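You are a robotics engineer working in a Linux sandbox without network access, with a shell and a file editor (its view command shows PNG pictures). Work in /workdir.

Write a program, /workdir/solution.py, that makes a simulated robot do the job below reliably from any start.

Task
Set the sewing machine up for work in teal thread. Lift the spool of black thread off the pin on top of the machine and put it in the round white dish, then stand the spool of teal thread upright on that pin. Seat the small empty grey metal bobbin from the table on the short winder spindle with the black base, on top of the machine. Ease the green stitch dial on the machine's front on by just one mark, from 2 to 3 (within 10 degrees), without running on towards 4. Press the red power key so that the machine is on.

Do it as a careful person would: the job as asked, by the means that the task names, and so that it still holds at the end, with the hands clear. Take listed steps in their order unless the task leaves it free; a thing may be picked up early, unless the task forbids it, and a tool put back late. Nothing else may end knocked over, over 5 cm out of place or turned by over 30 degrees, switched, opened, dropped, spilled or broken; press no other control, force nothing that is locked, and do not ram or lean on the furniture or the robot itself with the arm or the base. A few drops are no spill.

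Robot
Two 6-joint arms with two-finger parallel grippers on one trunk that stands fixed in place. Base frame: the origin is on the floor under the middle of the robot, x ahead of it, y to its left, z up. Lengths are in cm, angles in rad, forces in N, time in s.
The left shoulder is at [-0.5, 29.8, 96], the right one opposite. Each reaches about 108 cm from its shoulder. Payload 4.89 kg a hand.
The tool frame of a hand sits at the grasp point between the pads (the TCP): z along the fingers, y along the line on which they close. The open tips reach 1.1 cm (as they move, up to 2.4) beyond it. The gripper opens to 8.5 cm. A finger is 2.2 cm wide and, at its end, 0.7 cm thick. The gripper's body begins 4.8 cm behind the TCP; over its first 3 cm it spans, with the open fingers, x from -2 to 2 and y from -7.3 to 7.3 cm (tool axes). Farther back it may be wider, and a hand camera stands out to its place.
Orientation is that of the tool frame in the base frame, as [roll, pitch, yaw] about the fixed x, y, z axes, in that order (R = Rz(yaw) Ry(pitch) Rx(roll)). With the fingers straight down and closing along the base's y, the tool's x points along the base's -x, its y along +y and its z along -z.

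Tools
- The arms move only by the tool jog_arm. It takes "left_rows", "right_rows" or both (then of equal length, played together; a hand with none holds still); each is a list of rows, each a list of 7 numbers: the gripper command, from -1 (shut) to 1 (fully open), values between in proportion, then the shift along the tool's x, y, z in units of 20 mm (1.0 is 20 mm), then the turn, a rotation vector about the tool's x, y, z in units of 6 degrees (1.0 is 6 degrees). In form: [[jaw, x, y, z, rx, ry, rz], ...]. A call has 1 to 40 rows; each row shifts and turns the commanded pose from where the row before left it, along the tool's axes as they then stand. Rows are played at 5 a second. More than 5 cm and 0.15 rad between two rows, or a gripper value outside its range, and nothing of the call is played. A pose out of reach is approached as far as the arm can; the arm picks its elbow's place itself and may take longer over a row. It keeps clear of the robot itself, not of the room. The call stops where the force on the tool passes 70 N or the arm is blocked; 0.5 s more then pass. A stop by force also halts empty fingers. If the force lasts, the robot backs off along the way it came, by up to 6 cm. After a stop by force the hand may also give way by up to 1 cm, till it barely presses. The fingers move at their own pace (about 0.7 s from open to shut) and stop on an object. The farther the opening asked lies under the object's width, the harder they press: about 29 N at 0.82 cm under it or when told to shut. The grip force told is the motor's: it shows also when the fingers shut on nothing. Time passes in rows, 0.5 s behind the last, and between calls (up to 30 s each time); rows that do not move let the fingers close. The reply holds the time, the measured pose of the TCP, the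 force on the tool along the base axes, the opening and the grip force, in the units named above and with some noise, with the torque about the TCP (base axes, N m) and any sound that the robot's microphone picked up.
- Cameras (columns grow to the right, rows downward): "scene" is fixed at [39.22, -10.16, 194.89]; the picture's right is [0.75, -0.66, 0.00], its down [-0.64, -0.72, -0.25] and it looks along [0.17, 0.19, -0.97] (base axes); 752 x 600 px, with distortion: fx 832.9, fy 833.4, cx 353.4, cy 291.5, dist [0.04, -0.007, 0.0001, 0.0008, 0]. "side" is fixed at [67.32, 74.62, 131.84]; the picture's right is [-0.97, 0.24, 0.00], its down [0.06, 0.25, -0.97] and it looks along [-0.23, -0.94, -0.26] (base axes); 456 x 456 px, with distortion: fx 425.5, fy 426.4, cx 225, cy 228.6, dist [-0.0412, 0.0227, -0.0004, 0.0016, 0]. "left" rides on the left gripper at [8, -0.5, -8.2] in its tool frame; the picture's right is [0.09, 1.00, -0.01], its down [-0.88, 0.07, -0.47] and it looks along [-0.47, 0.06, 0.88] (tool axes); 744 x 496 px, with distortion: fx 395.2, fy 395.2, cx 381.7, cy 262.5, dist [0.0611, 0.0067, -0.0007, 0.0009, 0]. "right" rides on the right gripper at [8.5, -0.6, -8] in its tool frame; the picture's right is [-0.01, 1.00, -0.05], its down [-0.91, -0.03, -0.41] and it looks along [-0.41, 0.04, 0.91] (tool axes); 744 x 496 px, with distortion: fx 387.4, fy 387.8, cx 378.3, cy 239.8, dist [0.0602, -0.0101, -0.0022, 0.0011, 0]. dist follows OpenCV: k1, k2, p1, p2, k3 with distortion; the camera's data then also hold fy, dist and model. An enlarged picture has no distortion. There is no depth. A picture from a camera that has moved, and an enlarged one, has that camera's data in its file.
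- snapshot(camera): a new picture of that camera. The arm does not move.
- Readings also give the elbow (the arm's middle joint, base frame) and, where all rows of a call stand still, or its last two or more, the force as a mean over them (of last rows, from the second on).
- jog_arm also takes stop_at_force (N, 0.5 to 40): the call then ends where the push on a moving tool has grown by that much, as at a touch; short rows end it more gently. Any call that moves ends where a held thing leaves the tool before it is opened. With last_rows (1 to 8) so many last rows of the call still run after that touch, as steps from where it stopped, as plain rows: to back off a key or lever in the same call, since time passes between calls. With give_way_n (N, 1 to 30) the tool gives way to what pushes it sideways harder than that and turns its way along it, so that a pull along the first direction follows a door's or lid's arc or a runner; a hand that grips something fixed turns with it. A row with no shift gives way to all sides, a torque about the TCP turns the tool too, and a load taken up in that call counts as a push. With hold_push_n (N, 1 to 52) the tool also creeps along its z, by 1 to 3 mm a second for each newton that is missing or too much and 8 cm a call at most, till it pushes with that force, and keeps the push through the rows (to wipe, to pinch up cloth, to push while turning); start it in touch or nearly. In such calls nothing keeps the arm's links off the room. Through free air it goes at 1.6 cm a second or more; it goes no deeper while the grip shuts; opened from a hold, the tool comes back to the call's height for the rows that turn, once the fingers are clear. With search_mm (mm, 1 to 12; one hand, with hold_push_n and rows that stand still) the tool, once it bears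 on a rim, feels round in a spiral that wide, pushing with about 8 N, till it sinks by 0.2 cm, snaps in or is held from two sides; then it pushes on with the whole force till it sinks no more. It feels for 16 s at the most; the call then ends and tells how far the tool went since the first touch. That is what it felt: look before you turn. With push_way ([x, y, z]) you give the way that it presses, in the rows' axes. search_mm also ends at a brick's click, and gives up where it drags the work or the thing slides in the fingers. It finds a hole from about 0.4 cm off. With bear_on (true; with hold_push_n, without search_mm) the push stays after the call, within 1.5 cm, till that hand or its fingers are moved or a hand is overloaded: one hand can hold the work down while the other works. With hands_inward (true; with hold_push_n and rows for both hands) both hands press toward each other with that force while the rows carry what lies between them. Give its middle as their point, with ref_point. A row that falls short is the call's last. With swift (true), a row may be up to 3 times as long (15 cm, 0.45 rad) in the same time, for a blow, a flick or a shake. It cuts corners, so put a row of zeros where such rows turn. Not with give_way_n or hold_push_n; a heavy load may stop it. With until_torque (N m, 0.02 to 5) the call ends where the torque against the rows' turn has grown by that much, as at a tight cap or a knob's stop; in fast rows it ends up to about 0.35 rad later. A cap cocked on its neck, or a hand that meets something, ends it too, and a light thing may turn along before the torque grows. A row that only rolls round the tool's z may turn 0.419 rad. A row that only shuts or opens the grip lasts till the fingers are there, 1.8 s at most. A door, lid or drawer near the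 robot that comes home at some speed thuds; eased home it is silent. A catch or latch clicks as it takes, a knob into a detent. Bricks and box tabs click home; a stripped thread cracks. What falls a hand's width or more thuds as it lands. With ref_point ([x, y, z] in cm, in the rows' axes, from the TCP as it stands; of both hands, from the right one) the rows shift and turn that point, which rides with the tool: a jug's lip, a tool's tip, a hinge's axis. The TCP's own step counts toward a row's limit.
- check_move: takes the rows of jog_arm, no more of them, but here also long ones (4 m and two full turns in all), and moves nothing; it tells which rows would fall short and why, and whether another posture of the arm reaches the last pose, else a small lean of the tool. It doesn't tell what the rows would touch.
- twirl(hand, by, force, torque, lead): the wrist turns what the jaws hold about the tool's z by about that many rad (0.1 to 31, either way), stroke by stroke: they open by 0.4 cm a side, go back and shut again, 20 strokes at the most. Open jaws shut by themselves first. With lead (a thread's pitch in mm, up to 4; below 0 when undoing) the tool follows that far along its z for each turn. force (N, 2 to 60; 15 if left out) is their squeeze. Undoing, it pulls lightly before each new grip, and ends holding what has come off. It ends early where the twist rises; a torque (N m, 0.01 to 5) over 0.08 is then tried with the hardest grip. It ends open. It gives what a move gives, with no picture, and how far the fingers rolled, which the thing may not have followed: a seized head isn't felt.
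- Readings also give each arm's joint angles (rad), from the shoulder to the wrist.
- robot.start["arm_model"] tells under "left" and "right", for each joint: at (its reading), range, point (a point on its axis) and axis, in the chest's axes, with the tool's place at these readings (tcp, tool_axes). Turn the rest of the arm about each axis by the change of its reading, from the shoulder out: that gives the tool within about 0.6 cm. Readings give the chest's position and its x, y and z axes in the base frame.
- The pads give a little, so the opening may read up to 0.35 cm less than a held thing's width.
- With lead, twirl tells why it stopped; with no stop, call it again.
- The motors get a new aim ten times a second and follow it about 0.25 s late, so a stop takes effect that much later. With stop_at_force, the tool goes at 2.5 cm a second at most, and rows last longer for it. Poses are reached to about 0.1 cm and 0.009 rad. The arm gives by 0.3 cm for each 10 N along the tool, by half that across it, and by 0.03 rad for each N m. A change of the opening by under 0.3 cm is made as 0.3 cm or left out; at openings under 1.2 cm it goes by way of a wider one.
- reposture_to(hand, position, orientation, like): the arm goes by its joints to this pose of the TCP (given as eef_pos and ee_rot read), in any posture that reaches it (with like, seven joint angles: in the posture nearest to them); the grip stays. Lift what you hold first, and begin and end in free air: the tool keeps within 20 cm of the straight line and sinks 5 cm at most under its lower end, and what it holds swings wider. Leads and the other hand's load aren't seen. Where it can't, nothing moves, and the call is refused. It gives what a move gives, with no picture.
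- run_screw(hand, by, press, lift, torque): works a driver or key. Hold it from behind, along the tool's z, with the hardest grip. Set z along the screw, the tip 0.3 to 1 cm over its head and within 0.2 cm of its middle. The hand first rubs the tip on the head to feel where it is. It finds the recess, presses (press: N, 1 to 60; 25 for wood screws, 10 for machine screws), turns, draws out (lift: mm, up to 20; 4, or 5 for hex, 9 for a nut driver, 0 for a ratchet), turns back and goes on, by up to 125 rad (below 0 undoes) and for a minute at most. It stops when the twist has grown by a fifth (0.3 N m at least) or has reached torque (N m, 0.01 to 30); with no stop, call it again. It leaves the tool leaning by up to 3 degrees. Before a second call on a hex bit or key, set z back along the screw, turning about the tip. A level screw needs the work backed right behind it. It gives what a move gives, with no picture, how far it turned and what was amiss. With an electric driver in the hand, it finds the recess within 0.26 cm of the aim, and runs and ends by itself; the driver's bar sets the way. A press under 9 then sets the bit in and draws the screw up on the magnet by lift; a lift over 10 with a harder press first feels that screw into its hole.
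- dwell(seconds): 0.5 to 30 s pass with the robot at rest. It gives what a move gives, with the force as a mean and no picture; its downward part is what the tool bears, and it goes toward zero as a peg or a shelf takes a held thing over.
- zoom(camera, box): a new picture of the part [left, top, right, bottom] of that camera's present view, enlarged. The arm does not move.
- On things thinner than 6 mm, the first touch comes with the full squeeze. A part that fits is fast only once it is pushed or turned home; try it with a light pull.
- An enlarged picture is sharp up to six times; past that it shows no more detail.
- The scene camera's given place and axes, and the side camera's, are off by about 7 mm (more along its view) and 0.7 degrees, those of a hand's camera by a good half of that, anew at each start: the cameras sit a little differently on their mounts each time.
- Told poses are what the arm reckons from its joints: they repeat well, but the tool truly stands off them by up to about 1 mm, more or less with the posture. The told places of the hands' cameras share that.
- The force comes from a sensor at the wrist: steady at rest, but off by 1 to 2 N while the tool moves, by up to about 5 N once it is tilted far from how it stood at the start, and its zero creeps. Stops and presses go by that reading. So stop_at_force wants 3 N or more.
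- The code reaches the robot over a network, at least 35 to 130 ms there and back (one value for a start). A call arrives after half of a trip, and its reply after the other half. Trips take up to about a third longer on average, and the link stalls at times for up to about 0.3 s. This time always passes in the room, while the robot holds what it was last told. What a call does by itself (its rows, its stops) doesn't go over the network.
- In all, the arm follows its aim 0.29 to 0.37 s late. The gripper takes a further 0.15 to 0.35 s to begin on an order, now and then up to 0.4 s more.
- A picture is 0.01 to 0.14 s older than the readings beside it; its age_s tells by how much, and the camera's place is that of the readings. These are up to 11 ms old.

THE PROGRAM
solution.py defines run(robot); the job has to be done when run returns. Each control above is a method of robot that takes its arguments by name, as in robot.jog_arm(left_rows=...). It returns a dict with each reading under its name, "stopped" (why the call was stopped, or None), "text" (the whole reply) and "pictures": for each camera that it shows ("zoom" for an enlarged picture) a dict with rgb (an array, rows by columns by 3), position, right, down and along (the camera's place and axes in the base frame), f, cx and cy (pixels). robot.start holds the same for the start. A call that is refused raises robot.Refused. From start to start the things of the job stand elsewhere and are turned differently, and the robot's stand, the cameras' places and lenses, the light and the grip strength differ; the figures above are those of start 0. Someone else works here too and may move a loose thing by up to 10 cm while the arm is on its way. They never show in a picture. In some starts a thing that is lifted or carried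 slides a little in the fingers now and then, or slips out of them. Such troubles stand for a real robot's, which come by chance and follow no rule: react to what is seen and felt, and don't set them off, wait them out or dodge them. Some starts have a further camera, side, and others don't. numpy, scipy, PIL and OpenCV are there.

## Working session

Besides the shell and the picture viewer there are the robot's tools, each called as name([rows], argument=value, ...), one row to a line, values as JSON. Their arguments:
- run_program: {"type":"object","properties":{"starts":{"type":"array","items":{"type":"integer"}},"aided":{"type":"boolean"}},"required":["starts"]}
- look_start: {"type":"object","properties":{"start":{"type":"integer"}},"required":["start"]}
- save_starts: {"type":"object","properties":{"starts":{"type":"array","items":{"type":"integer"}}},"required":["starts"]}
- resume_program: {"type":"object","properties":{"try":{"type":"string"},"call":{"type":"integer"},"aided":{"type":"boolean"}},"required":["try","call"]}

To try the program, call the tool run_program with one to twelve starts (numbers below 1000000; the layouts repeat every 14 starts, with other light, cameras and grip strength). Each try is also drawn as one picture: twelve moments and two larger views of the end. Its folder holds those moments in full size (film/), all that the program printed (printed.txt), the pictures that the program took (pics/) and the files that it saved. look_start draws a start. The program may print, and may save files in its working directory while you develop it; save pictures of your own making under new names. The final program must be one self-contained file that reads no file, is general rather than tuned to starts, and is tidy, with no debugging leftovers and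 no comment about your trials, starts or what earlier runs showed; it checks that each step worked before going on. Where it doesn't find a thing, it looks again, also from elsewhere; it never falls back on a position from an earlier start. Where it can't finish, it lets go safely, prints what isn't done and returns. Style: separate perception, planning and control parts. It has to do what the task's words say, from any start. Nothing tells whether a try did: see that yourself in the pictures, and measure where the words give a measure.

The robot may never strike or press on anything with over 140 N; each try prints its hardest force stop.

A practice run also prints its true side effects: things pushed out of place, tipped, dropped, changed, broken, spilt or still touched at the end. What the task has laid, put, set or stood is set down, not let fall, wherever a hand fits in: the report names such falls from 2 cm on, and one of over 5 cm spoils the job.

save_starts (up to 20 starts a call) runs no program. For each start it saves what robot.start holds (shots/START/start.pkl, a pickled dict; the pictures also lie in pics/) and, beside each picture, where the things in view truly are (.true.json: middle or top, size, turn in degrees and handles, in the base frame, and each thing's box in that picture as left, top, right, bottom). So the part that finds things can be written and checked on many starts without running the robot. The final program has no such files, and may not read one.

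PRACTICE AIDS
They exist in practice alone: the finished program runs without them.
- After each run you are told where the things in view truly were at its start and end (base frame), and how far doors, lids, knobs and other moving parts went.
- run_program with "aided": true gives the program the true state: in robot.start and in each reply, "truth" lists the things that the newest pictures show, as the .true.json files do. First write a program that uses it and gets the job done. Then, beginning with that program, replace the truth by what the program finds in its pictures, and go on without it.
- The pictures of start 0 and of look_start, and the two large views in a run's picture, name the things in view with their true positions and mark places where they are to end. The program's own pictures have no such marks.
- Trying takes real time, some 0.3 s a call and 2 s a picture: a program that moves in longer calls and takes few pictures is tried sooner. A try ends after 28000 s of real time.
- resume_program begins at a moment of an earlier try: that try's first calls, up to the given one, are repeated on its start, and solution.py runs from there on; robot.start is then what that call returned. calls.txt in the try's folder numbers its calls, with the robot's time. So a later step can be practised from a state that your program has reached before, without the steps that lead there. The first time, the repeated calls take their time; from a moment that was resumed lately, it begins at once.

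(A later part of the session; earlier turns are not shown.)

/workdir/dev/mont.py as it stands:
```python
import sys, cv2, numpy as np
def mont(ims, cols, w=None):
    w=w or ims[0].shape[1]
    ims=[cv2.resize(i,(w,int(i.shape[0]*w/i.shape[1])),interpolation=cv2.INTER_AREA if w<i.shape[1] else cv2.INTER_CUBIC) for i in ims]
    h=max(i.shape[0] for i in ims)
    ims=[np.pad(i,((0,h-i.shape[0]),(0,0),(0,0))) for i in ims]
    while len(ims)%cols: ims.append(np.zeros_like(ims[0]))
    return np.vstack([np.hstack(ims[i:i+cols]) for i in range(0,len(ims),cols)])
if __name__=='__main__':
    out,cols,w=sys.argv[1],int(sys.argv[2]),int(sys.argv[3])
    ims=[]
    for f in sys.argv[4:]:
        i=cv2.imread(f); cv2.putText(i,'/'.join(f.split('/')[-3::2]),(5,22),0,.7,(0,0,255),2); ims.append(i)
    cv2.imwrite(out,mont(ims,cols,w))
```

```bash
cd /workdir && cat dev/tail.py dev/common.py dev/build.sh; ls runs | tail -20
```

```text
# ---- development only ----
import time as _time, traceback as _tb, pickle as _pickle, sys as _sys
_LOG=[]; _IMS=[]; _N=[0]
def _log(*a):
    _LOG.append(f"[{_N[0]}] "+' '.join(np.array2string(x,precision=2,suppress_small=True) if isinstance(x,np.ndarray) else (f'{x:.2f}' if isinstance(x,(float,np.floating)) else str(x)) for x in a))
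def _draw(view,shape,pose,text):
    try:
        im=np.ascontiguousarray(view.rgb[:,:,::-1]).astype(np.uint8)
        pts,_=view.trace(shape,pose); pts=apply(pose,pts)
        for u in view.project(pts[view.shows(pts)]): cv2.circle(im,tuple(int(np.clip(x*16,-1e6,1e6)) for x in u),22,(0,0,255),-1,cv2.LINE_AA,4)
        im=cv2.resize(im,(372,248),interpolation=cv2.INTER_AREA)
        cv2.putText(im,text,(3,14),0,.45,(255,255,255),3); cv2.putText(im,text,(3,14),0,.45,(160,0,0),1); _IMS.append(im)
    except Exception as e: _log('draw failed',e)
_locate=locate
def locate(view,shape,poses,reach,*a,**k):
    fit=_locate(view,shape,poses,reach,*a,**k); who=_sys._getframe(2).f_code.co_name
    _log('  locate',who,'r%.3f'%shape.radius,'q',fit.quality,origin(fit.pose),'d',origin(fit.pose-poses[0]),'lean',np.degrees(np.arccos(np.clip(fit.pose[:3,2]@poses[0][:3,2],-1,1))))
    _draw(view,shape,fit.pose,f'{_N[0]} {who} q{fit.quality:.2f}'); return fit
_find_resting=find_resting
def find_resting(view,thing,machine,middle,reach,*a,**k):
    t=_time.process_time(); fits=_find_resting(view,thing,machine,middle,reach,*a,**k)
    _log('  resting',thing.name,reach,a,k,[(np.round(origin(f.pose),1).tolist(),round(float(f.quality),2)) for f in fits[:3]],'cpu',_time.process_time()-t)
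    if fits: _draw(view,thing.shape,fits[0].pose,f'{_N[0]} rest {thing.name} q{fits[0].quality:.2f}')
    return fits
_cc=camera_correction
def camera_correction(series):
    C=_cc(series); _log('  correction',origin(C),turn_vector(C)/DEG)
    for s in series:
        p,z,m=triangulate(s,C); _log('   ',len(s),p,'size%.3f'%z,'miss max %.3f rms %.3f'%(abs(m).max(),m.std()))
    return C
def _wrap_fn(name):
    f=globals()[name]
    def g(*a,**k):
        t=_time.process_time(); r=f(*a,**k)
        _log('  '+name,*( (origin(r),turn_vector(r)[2]/DEG) if np.shape(r)==(4,4) else (r/DEG if name=='pointer_angle' else r,)),'cpu',_time.process_time()-t); return r
    globals()[name]=g
for _n in ('find_machine','pointer_angle','lamp_glow'): _wrap_fn(_n)
_tinit=Trouble.__init__
def _ti(self,*a): _log('TROUBLE',*a); _tinit(self,*a)
Trouble.__init__=_ti
_follow=Arm.follow
def _f(self,poses,**o):
    k=dict(o); ok=_follow(self,poses,**o); z=self.pose[:3,2]
    _log(_sys._getframe(2).f_code.co_name,_sys._getframe(1).f_code.co_name,len(poses),k or '','' if ok else 'STOP',origin(self.pose),'err',origin(self.pose-poses[-1]),'az%d tilt%d'%(np.degrees(np.arctan2(-self.pose[0,1],self.pose[1,1])),np.degrees(np.arccos(np.clip(-z[2],-1,1)))),'F',self.force,'w',self.width)
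    return ok
Arm.follow=_f
class _Robot:
    def __init__(s,r): s._r=r; s.start=r.start; s.Refused=r.Refused; s.t=0
    def __getattr__(s,n):
        f=getattr(s._r,n)
        def g(**k):
            _N[0]+=1; r=f(**k); s.t=r.get('time_s',s.t)
            e={a:b for a,b in r.items() if not a.startswith(('left_','right_','chest','truth','pictures','text','time_s','right joints','left joints','taken','stopped in')) and b is not None and 'times;' not in a}
            if e: _log('     *',n,{a:str(b)[:90] for a,b in e.items()})
            return r
        return g
_run=run
def run(robot):
    r=_Robot(robot); t=_time.process_time()
    try: _run(r)
    except Exception: _log(_tb.format_exc()); print('CRASH',_tb.format_exc()[-400:])
    print('calls',_N[0],'time',r.t,'cpu',round(_time.process_time()-t))
    open('log.txt','w').write('\n'.join(_LOG)+'\n')
    for j in range(0,len(_IMS),25):
        ims=_IMS[j:j+25]; ims+=[np.zeros_like(ims[0])]*(-len(ims)%5)
        cv2.imwrite(f'fits{j//25}.jpg',np.vstack([np.hstack(ims[i:i+5]) for i in range(0,len(ims),5)]))
import sys, json, glob, pickle, os, time
sys.path.insert(0,'/workdir/dev')
from mont import mont
for _f in sorted(glob.glob('/workdir/src/*.py')): exec(compile(open(_f).read(),_f,'exec'))
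np.set_printoptions(precision=3,suppress=True,linewidth=220)
def load(path):
    p=json.load(open(path.replace('.png','.json'))); p={k:(np.array(v) if isinstance(v,list) else v) for k,v in p.items()}; p['rgb']=cv2.imread(path)[:,:,::-1].copy(); return p
def draw(view,items,up=1,crop=None,text=None):
    im=cv2.resize(view.rgb[:,:,::-1].astype(np.uint8),None,fx=up,fy=up,interpolation=cv2.INTER_CUBIC)
    for shape,pose in items:
        pts,_=view.trace(shape,pose); shown=view.shows(apply(pose,pts))
        for u in (view.project(apply(pose,pts[shown]))+.5)*up-.5: cv2.circle(im,tuple(int(round(x*16)) for x in u),16,(0,0,255),-1,cv2.LINE_AA,4)
    if crop is not None:
        c=(view.project(origin(items[0][1]))+.5)*up; r=int(crop*view.scale(origin(items[0][1]))*up)
        im=cv2.resize(cv2.getRectSubPix(im,(2*r,2*r),tuple(map(float,np.clip(c,0,np.array(im.shape[1::-1])-1)))),(400,400),interpolation=cv2.INTER_AREA)
    if text: cv2.putText(im,text,(4,20),0,.65,(255,255,255),4); cv2.putText(im,text,(4,20),0,.65,(200,0,0),2)
    return im
def grid_rect(view,T,a,b,ra,rb,res=30,gamma=1,g=2,o=(0,0,0)):
    A,B=np.meshgrid(np.arange(ra[0],ra[1],1/res),np.arange(rb[0],rb[1],1/res))
    im=sample(view.rgb,view.project(apply(T,np.array(o)+A[...,None]*a+B[...,None]*b)))[:,:,::-1]; im=np.ascontiguousarray(((im/255.)**gamma*255).astype(np.uint8))
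    ov=im.copy()
    for t in np.arange(np.ceil(ra[0]/g)*g,ra[1],g):
        x=int(round((t-ra[0])*res)); cv2.line(ov,(x,0),(x,9999),(0,120,255),1); [cv2.putText(i,'%g'%round(t,2),(x+2,12),0,.45,(0,0,255),1) for i in(im,ov)]
    for t in np.arange(np.ceil(rb[0]/g)*g,rb[1],g):
        y=int(round((t-rb[0])*res)); cv2.line(ov,(0,y),(9999,y),(0,120,255),1); [cv2.putText(i,'%g'%round(t,2),(2,y-2),0,.45,(0,0,255),1) for i in(im,ov)]
    return cv2.addWeighted(im,.6,ov,.4,0)
def truth(s):
    th={}
    for f in glob.glob(f'/workdir/shots/{s%14}/pics/*.true.json'):
        for t in json.load(open(f))['things']:
            n=t['name']
            if n=='spool of thread': n='teal' if t['centre'][2]<95 else 'black'
            if n=='sorting dish' and 'top' not in t: continue
            th[n]=t
    w=np.array(th['bobbin winder spindle']['top']); a=th['stitch length dial']['axis']; yaw=np.arctan2(a[1],a[0])*.7+.3*np.radians(th['spool pin']['yaw']+90)
    return dict(machine=shift(w)@turn(Z,yaw),teal=np.array(th['teal']['centre']),bobbin=np.array(th['empty bobbin']['centre']),dish=np.array(th['sorting dish']['top'])-.7*Z,dish_r=th['sorting dish']['size'][0])
#!/bin/bash
cd /workdir; if [ "$1" = final ]; then cat src/*.py > solution.py; else cat src/*.py dev/tail.py > solution.py; fi; python -c "import solution" && wc -l solution.py; rm -rf __pycache__
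002_start0
003_start0
005_start0
006_start0
007_start0
008_start0
009_start1
009_start2
009_start3
009_start4
009_start7
009_start8
010_start10
010_start11
010_start12
010_start13
010_start22
010_start5
010_start6
010_start9
```

```bash
cd /workdir && for s in 5 10 22 12 11; do echo "=== $s"; grep -B7 -A7 TROUBLE runs/010_start$s/log.txt | cut -c1-230; done
```

```text
=== 5
[50]   locate spot r1.540 q 0.83 [ 67.86 -16.64  82.25] d [-0.02  0.04 -0.04] lean 0.00
[51] travel sweep 12   [ 67.21 -16.82  92.87] err [ 0.01 -0.02  0.  ] az14 tilt30 F [0.  0.3 1. ] w 5.08
[52]   locate confirm r1.540 q 0.86 [ 67.89 -16.67  82.23] d [ 0.04 -0.03 -0.03] lean 0.00
[53] pick move 4   [ 67.16 -16.76  89.44] err [-0.03  0.07  0.03] az13 tilt30 F [-0.2  0.4  1.1] w 5.05
[54] pick feel 9 {'stop_at_force': 5.0}  [ 67.22 -16.94  86.01] err [ 0.03 -0.11 -0.  ] az13 tilt29 F [-0.4  0.6  1.1] w 5.05
[55] pick feel 4 {'stop_at_force': 5.0}  [ 67.14 -16.82  85.4 ] err [-0.05  0.01 -0.01] az14 tilt29 F [-0.3  0.4  1.2] w 5.05
[56]   locate confirm r1.540 q 0.18 [ 67.57 -16.71  83.2 ] d [-0.27 -0.04  0.9 ] lean 0.00
[56] TROUBLE the teal spool is no longer where it was
[57] leaving_by move 7   [ 67.14 -16.82  92.96] err [-0.05  0.01  0.05] az14 tilt30 F [-0.4  0.3  0.3] w 5.08
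[58] travel sweep 12   [ 66.38 -17.42  95.98] err [-0.01  0.   -0.08] az74 tilt0 F [ 0.3 -0.1 -0.2] w 5.08
[59]   resting teal spool 13 (False,) {} [([64.4, -11.2, 82.3], 0.62), ([72.3, -15.3, 82.3], 0.05), ([80.8, -16.7, 82.3], 0.04)] cpu 0.55
[60]   locate spot r1.540 q 0.87 [ 64.45 -11.09  82.2 ] d [-0.   0.1 -0.1] lean 0.00
[61] travel sweep 12   [ 63.91 -11.48  92.82] err [ 0.01 -0.    0.01] az35 tilt29 F [-0.3  0.3  0.4] w 5.05
[62]   locate confirm r1.540 q 0.85 [ 64.46 -11.11  82.23] d [ 0.01 -0.03  0.03] lean 0.00
[63] pick move 4   [ 63.89 -11.5   89.42] err [-0.01  0.01  0.06] az35 tilt30 F [-0.3  0.7  0.7] w 5.05
=== 10
[50]   locate spot r1.540 q 0.83 [46.82  0.15 82.36] d [0.02 0.02 0.02] lean 0.00
[51] travel sweep 7   [46.3  -0.19 92.92] err [ 0.01  0.08 -0.05] az38 tilt29 F [ 1.   1.  -0.7] w 5.08
[52]   locate confirm r1.540 q 0.85 [46.82  0.18 82.34] d [-0.    0.04 -0.02] lean 0.00
[53] pick move 4   [46.26 -0.27 89.5 ] err [-0.01 -0.    0.  ] az38 tilt29 F [0.4 0.8 0. ] w 5.08
[54] pick feel 9 {'stop_at_force': 5.0}  [46.29 -0.24 86.08] err [ 0.02  0.03 -0.02] az38 tilt30 F [ 0.1  0.7 -0.4] w 5.08
[55] pick feel 3 {'stop_at_force': 5.0}  [46.18 -0.23 85.49] err [-0.09  0.04 -0.01] az38 tilt29 F [ 0.9  1.  -0.4] w 5.08
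[56]   locate confirm r1.540 q 0.17 [46.85 -0.44 82.97] d [ 0.05 -0.59  0.59] lean 0.00
[56] TROUBLE the teal spool is no longer where it was
[57] leaving_by move 7   [46.28 -0.33 93.03] err [ 0.01 -0.06  0.03] az38 tilt30 F [ 0.4  1.1 -0.8] w 5.08
[58] travel sweep 7   [45.32 -0.08 95.61] err [ 0.02  0.04 -0.05] az29 tilt0 F [-0.2 -0.2 -0.2] w 5.08
[59]   resting teal spool 13 (False,) {} [([53.4, -1.9, 82.3], 0.64), ([43.1, 13.3, 82.3], 0.12), ([41.6, 9.3, 82.3], 0.05)] cpu 0.52
[60]   locate spot r1.540 q 0.78 [53.48 -1.84 82.33] d [ 0.06  0.04 -0.01] lean 0.00
[61] travel sweep 7   [52.89 -2.12 92.91] err [ 0.02  0.   -0.04] az25 tilt30 F [ 0.6  0.7 -0.4] w 5.08
[62]   locate confirm r1.540 q 0.86 [53.47 -1.83 82.31] d [-0.01  0.01 -0.03] lean 0.00
[63] pick move 4   [52.8  -2.2  89.49] err [-0.07 -0.08  0.06] az25 tilt29 F [0.7 1.  0.2] w 5.08
=== 22
[50]   locate spot r1.540 q 0.89 [51.73 -4.96 83.08] d [ 0.02  0.05 -0.03] lean 0.00
[51] travel sweep 8   [51.04 -5.29 93.6 ] err [-0.03  0.01 -0.04] az26 tilt35 F [-0.6 -2.6  0.2] w 5.05
[52]   locate confirm r1.540 q 0.89 [51.75 -4.95 83.08] d [ 0.02  0.01 -0.01] lean 0.00
[53] pick move 4   [51.06 -5.26 90.22] err [-0.    0.04  0.06] az26 tilt34 F [-1.3 -2.5  0.9] w 5.05
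[54] pick feel 9 {'stop_at_force': 5.0}  [51.05 -5.26 86.8 ] err [-0.01  0.04  0.04] az26 tilt34 F [-1.2 -2.5  1.2] w 5.05
[55] pick feel 4 {'stop_at_force': 5.0}  [51.08 -5.31 86.14] err [ 0.02 -0.01 -0.02] az26 tilt34 F [-0.9 -2.5  0.3] w 5.05
[56]   locate confirm r1.540 q 0.17 [51.03 -5.05 84.  ] d [-0.69 -0.08  0.89] lean 0.00
[56] TROUBLE the teal spool is no longer where it was
[57] leaving_by move 7   [51.05 -5.33 93.69] err [-0.01 -0.03  0.03] az26 tilt35 F [-0.9 -2.6  0.4] w 5.05
[58] travel sweep 8   [50.55 -7.06 96.32] err [-0.02 -0.06  0.01] az45 tilt0 F [0.  0.3 0.1] w 5.05
[59]   resting teal spool 13 (False,) {} [([59.9, -5.2, 83.1], 0.59), ([40.4, 7.1, 83.1], 0.12), ([64.9, -4.0, 83.1], 0.06)] cpu 0.45
[60]   locate spot r1.540 q 0.78 [59.98 -5.14 83.08] d [ 0.05  0.07 -0.04] lean 0.00
[61] travel sweep 8   [59.3  -5.42 93.55] err [-0.   -0.   -0.08] az21 tilt35 F [-1.2 -2.3  0.8] w 5.05
[62]   locate confirm r1.540 q 0.84 [60.03 -5.12 83.08] d [0.05 0.01 0.  ] lean 0.00
[63] pick move 4   [59.3  -5.42 90.26] err [0.01 0.   0.09] az22 tilt35 F [-1.2 -2.8  0.8] w 5.05
=== 12
[83]   locate spot r1.020 q 0.90 [38.66 -5.   80.8 ] d [-0.04  0.01  0.14] lean 0.00
[84] travel sweep 5   [38.41 -5.02 90.48] err [ 0.    0.05 -0.07] az15 tilt15 F [-0.3 -0.8 -0.2] w 3.59
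[85]   locate confirm r1.020 q 0.89 [38.63 -5.04 80.74] d [-0.03 -0.03 -0.05] lean 0.00
[86] pick move 4   [38.56 -5.1  86.81] err [ 0.02 -0.06  0.05] az15 tilt15 F [-0.4 -0.1 -0.2] w 3.59
[87] pick feel 9 {'stop_at_force': 5.0}  [38.58 -5.   83.37] err [0.04 0.04 0.01] az15 tilt15 F [-0.8  0.5 -0.3] w 3.59
[88] pick feel 4 {'stop_at_force': 5.0}  [38.48 -5.01 82.77] err [-0.06  0.03  0.01] az15 tilt14 F [-0.7  0.2  0. ] w 3.59
[89]   locate confirm r1.020 q 0.08 [38.15 -5.67 81.87] d [-0.64 -0.69  1.37] lean 0.00
[89] TROUBLE the bobbin is no longer where it was
[90] leaving_by move 6   [38.57 -5.07 90.23] err [ 0.03 -0.03 -0.03] az14 tilt15 F [-0.6 -0.9 -0.6] w 3.65
[91] travel sweep 5   [37.61 -6.32 93.17] err [-0.   -0.04 -0.04] az15 tilt0 F [-0.9  0.4 -0.5] w 3.59
[92]   resting bobbin 13 (False,) {} [([40.7, -11.0, 80.7], 0.9), ([32.7, 3.5, 80.7], 0.24), ([39.0, -16.5, 80.7], 0.21)] cpu 0.51
[93]   locate spot r1.020 q 0.95 [ 40.6  -10.92  80.81] d [-0.06  0.03  0.15] lean 0.00
[94] travel sweep 6   [ 40.41 -11.07  90.6 ] err [ 0.03 -0.    0.03] az33 tilt15 F [-1.  -0.3 -0.6] w 3.59
[95]   locate confirm r1.020 q 0.93 [ 40.61 -10.96  80.77] d [ 0.01 -0.04 -0.04] lean 0.00
[96] pick move 4   [ 40.41 -11.11  86.94] err [-0.02 -0.03 -0.02] az33 tilt14 F [-0.6  0.1 -0.3] w 3.59
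=== 11
[42] set_down feel 9 {'stop_at_force': 5.0}  [46.12 11.24 86.12] err [0.02 0.03 0.02] az39 tilt35 F [-1.  -1.2  0. ] w 3.08
[43]      * jog_arm {'stopped': 'stopped in row 12 (right hand): the force on the tool changed by as much as was asked; the'}
[43] set_down feel 19 {'stop_at_force': 5.0} STOP [46.14 11.25 85.42] err [0.04 0.04 1.12] az39 tilt35 F [-0.9 -1.   0.5] w 3.08
[44] release set_opening 2   [46.14 11.25 85.42] err [0. 0. 0.] az39 tilt35 F [-1.3 -1.2  0.1] w 4.96
[45] leaving_by move 7   [46.03 11.23 93.01] err [-0.07  0.02  0.01] az39 tilt35 F [-0.9 -1.3 -1. ] w 4.96
[46]   locate place r1.537 q 0.85 [46.9  11.93 82.3 ] d [0.08 0.13 0.01] lean 1.83
[47]   resting dish 3 (False,) {} [([46.8, 11.8, 79.2], 0.46)] cpu 0.08
[47] TROUBLE the black spool does not show where it was put
[48] travel sweep 8   [41.73  9.63 95.52] err [0.01 0.03 0.02] az30 tilt0 F [ 0.8  0.3 -0.8] w 4.96
[49]   resting dish 13 (False,) {} [([46.6, 11.6, 79.2], 0.98), ([45.4, 10.4, 79.2], 0.49), ([52.7, 1.3, 79.2], 0.41)] cpu 0.39
[50] travel sweep 3   [43.69 10.57 94.74] err [-0.02 -0.07  0.01] az29 tilt0 F [ 0.1 -0.1 -0.4] w 4.96
[51]   resting black spool 13 (False,) {} [([47.1, 12.0, 81.7], 0.6), ([57.4, 14.6, 81.7], 0.11), ([55.5, 24.2, 81.7], 0.11)] cpu 0.47
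[52]   locate spot r1.537 q 0.84 [46.7  11.8  82.41] d [-0.41 -0.19  0.72] lean 0.00
[52]   resting teal spool 40 (False,) {} [([83.1, -7.1, 81.7], 0.39), ([72.2, 24.6, 89.0], 0.22), ([50.0, -5.3, 81.7], 0.21)] cpu 1.38
[52]   resting teal spool 40 (False,) {} [([68.2, -10.4, 81.7], 0.76), ([78.7, 11.0, 109.1], 0.12), ([71.6, -6.4, 81.7], 0.09)] cpu 1.21
```

```bash
cd /workdir && for d in runs/008* runs/009* runs/010*; do echo "=== $d"; grep "sight_load\|resting dish [23] " $d/log.txt | cut -c1-130; done
```

```text
=== runs/008_start0
[39]   resting dish 2 (False,) {} [([46.6, 1.1, 79.8], 0.95), ([44.6, 1.1, 79.8], 0.48)] cpu 0.09
[40]   locate sight_load r 1.54 q 0.88 [46.61  0.99 90.47] d [-0.01  0.02  0.01] lean 0.12
[60]   locate sight_load r 1.54 q 0.90 [ 71.24   3.18 117.37] d [-0.08 -0.02  0.06] lean 0.06
[85]   locate sight_load r 1.02 q 0.90 [ 68.09  -4.72 115.28] d [-0.06 -0.   -0.02] lean 0.14
=== runs/009_start1
[41]   resting dish 2 (False,) {} [([52.3, 1.7, 80.8], 0.98)] cpu 0.13
[42]   locate sight_load r 1.54 q 0.81 [52.38  1.75 91.33] d [ 0.01 -0.   -0.02] lean 0.43
[49]   resting dish 3 (False,) {} [([52.3, 1.7, 80.8], 1.0)] cpu 0.12
[63]   locate sight_load r 1.54 q 0.80 [ 71.42   8.62 118.28] d [-0.05 -0.04  0.  ] lean 0.13
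[88]   locate sight_load r 1.03 q 0.84 [ 68.62   0.9  116.27] d [0.01 0.01 0.05] lean 0.60
=== runs/009_start2
[43]   resting dish 2 (False,) {} [([48.3, -0.5, 79.8], 0.95)] cpu 0.13
[44]   locate sight_load r 1.54 q 0.81 [48.31 -0.49 90.58] d [-0.    0.04  0.04] lean 0.48
[51]   resting dish 3 (False,) {} [([48.6, -0.4, 79.8], 0.98)] cpu 0.12
[65]   locate sight_load r 1.54 q 0.84 [ 76.56   7.57 117.43] d [-0.04  0.05 -0.01] lean 0.50
[90]   locate sight_load r 1.02 q 0.85 [ 73.99  -0.23 115.26] d [-0.01  0.07 -0.09] lean 0.63
=== runs/009_start3
[43]   resting dish 2 (False,) {} [([46.4, -2.0, 79.8], 1.0)] cpu 0.14
[44]   locate sight_load r 1.54 q 0.76 [46.17 -2.04 90.57] d [0.03 0.03 0.03] lean 0.37
[51]   resting dish 3 (False,) {} [([46.4, -2.0, 79.8], 0.81)] cpu 0.12
[65]   locate sight_load r 1.54 q 0.84 [ 73.34   5.08 117.51] d [0.09 0.02 0.03] lean 0.14
[90]   locate sight_load r 1.02 q 0.78 [ 70.67  -2.64 115.24] d [0.06 0.02 0.  ] lean 0.18
=== runs/009_start4
[39]   resting dish 2 (False,) {} [([49.8, -1.0, 79.2], 0.98)] cpu 0.10
[40]   locate sight_load r 1.55 q 0.78 [49.41 -1.17 90.07] d [-0.09 -0.04  0.05] lean 0.42
[47]   resting dish 3 (False,) {} [([49.6, -1.1, 79.2], 0.98), ([52.4, -0.2, 79.2], 0.24), ([52.2, -2.4, 79.2], 0.2)] cpu 0.12
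[63]   locate sight_load r 1.54 q 0.83 [ 71.66   4.84 116.77] d [-0.08 -0.04  0.06] lean 1.53
[88]   locate sight_load r 1.03 q 0.78 [ 68.18  -3.16 114.73] d [-0.04 -0.02  0.11] lean 0.11
=== runs/009_start7
[39]   resting dish 2 (False,) {} [([35.6, -0.7, 80.1], 0.95)] cpu 0.10
[40]   locate sight_load r 1.54 q 0.84 [35.74 -0.55 90.8 ] d [ 0.06  0.04 -0.01] lean 0.22
[47]   resting dish 3 (False,) {} [([35.8, -0.6, 80.1], 1.0)] cpu 0.09
[61]   locate sight_load r 1.54 q 0.85 [ 61.5    3.62 117.66] d [-0.02  0.01  0.  ] lean 0.32
[86]   locate sight_load r 1.03 q 0.76 [ 58.78  -4.2  115.5 ] d [-0.03 -0.08 -0.06] lean 0.26
=== runs/009_start8
[39]   resting dish 2 (False,) {} [([40.7, 6.4, 80.6], 0.89)] cpu 0.09
[40]   locate sight_load r 1.54 q 0.82 [40.58  6.41 91.39] d [0.14 0.07 0.07] lean 0.37
[47]   resting dish 3 (False,) {} [([40.6, 6.4, 80.6], 0.83)] cpu 0.08
[61]   locate sight_load r 1.55 q 0.85 [ 70.09  19.08 118.33] d [ 0.05  0.05 -0.02] lean 0.39
[86]   locate sight_load r 1.03 q 0.81 [ 68.63  10.76 116.01] d [-0.02  0.03 -0.1 ] lean 0.38
[94]   locate sight_load r 1.03 q 0.82 [ 68.59  10.74 116.23] d [ 0.03 -0.06  0.05] lean 4.20
=== runs/010_start10
[39]   resting dish 2 (False,) {} [([43.0, 12.7, 79.8], 0.95)] cpu 0.09
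[40]   locate sight_load r1.540 q 0.84 [43.01 12.8  90.66] d [0.05 0.05 0.03] lean 0.10
[47]   resting dish 3 (False,) {} [([43.1, 12.7, 79.8], 0.9), ([44.6, 11.4, 79.8], 0.38)] cpu 0.09
[71]   locate sight_load r1.538 q 0.87 [ 72.74  11.17 117.49] d [-0.04 -0.01 -0.  ] lean 0.12
[104]   locate sight_load r1.027 q 0.84 [ 70.04   3.12 115.35] d [0.   0.04 0.02] lean 0.53
=== runs/010_start11
[39]   resting dish 2 (False,) {} [([46.8, 11.8, 79.2], 0.97), ([47.1, 10.1, 79.2], 0.71)] cpu 0.09
[40]   locate sight_load r1.537 q 0.82 [46.69 11.84 89.8 ] d [ 0.12  0.06 -0.07] lean 0.28
[47]   resting dish 3 (False,) {} [([46.8, 11.8, 79.2], 0.46)] cpu 0.08
[66]   locate sight_load r1.541 q 0.85 [ 77.32   8.86 116.71] d [ 0.08  0.03 -0.18] lean 0.19
[98]   locate sight_load r1.020 q 0.86 [ 74.44   1.12 114.57] d [ 0.08  0.05 -0.19] lean 1.20
=== runs/010_start12
[39]   resting dish 2 (False,) {} [([49.4, -4.5, 80.1], 0.97)] cpu 0.09
[40]   locate sight_load r1.545 q 0.81 [49.49 -4.59 90.78] d [-0.01 -0.07  0.05] lean 0.35
[47]   resting dish 3 (False,) {} [([49.3, -4.5, 80.1], 0.81)] cpu 0.08
[61]   locate sight_load r1.544 q 0.84 [ 72.41   3.66 117.79] d [-0.1  -0.1   0.05] lean 0.65
[104]   locate sight_load r1.026 q 0.86 [ 69.87  -4.1  115.48] d [-0.08 -0.07  0.08] lean 1.87
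=== runs/010_start13
[39]   resting dish 2 (False,) {} [([47.2, -1.1, 79.7], 0.98)] cpu 0.08
[40]   locate sight_load r1.536 q 0.82 [47.23 -0.92 90.31] d [ 0.04  0.04 -0.02] lean 0.18
[47]   resting dish 3 (False,) {} [([47.2, -1.1, 79.7], 0.98), ([46.9, 1.9, 79.7], 0.49), ([48.5, 1.8, 79.7], 0.27)] cpu 0.11
[61]   locate sight_load r1.539 q 0.84 [ 72.67   7.57 117.01] d [ 0.03  0.06 -0.12] lean 0.20
[93]   locate sight_load r1.024 q 0.80 [ 69.44  -0.14 115.08] d [ 0.13  0.11 -0.1 ] lean 0.35
=== runs/010_start22
[39]   resting dish 2 (False,) {} [([40.6, 6.4, 80.6], 0.97), ([39.3, 7.2, 80.6], 0.47)] cpu 0.10
[40]   locate sight_load r1.538 q 0.78 [40.48  6.24 91.22] d [ 0.04 -0.    0.03] lean 0.19
[47]   resting dish 3 (False,) {} [([40.6, 6.4, 80.6], 0.9)] cpu 0.10
[71]   locate sight_load r1.543 q 0.85 [ 70.29  19.03 118.11] d [ 0.01  0.01 -0.02] lean 0.55
[104]   locate sight_load r1.024 q 0.82 [ 68.67  10.7  116.01] d [ 0.1   0.06 -0.12] lean 0.16
=== runs/010_start5
[39]   resting dish 2 (False,) {} [([46.4, 1.7, 79.8], 0.98)] cpu 0.11
[40]   locate sight_load r1.540 q 0.83 [46.31  1.56 90.35] d [ 0.07  0.05 -0.1 ] lean 0.25
[47]   resting dish 3 (False,) {} [([46.4, 1.7, 79.8], 1.0), ([49.2, 1.7, 79.8], 0.26)] cpu 0.10
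[71]   locate sight_load r1.537 q 0.84 [ 75.67   9.35 117.38] d [-0.02 -0.03  0.02] lean 0.11
[104]   locate sight_load r1.026 q 0.85 [ 73.01   1.35 115.09] d [-0.01 -0.   -0.09] lean 0.31
=== runs/010_start6
[39]   resting dish 2 (False,) {} [([43.6, 4.4, 79.9], 0.98)] cpu 0.10
[40]   locate sight_load r1.543 q 0.84 [43.61  4.38 90.66] d [-0.01 -0.03  0.06] lean 0.49
[47]   resting dish 3 (False,) {} [([43.6, 4.5, 79.9], 1.0), ([44.8, 1.4, 79.9], 0.45)] cpu 0.12
[61]   locate sight_load r1.544 q 0.83 [ 71.1   10.21 117.29] d [ 0.02 -0.03 -0.07] lean 0.26
[94]   locate sight_load r1.031 q 0.87 [ 68.62   2.08 115.55] d [ 0.04  0.02 -0.02] lean 0.57
=== runs/010_start9
[39]   resting dish 2 (False,) {} [([56.0, 1.5, 81.1], 1.0), ([54.9, -0.2, 81.1], 0.27)] cpu 0.09
[40]   locate sight_load r1.547 q 0.78 [55.87  1.6  91.88] d [-0.04 -0.03  0.01] lean 0.15
[47]   resting dish 3 (False,) {} [([55.8, 1.4, 81.1], 0.94), ([57.2, -0.5, 81.1], 0.35)] cpu 0.08
[61]   locate sight_load r1.549 q 0.82 [ 77.93   7.05 118.73] d [-0.08 -0.04  0.11] lean 0.90
[94]   locate sight_load r1.026 q 0.81 [ 75.28  -0.72 116.67] d [-0.01 -0.02  0.09] lean 0.33
```

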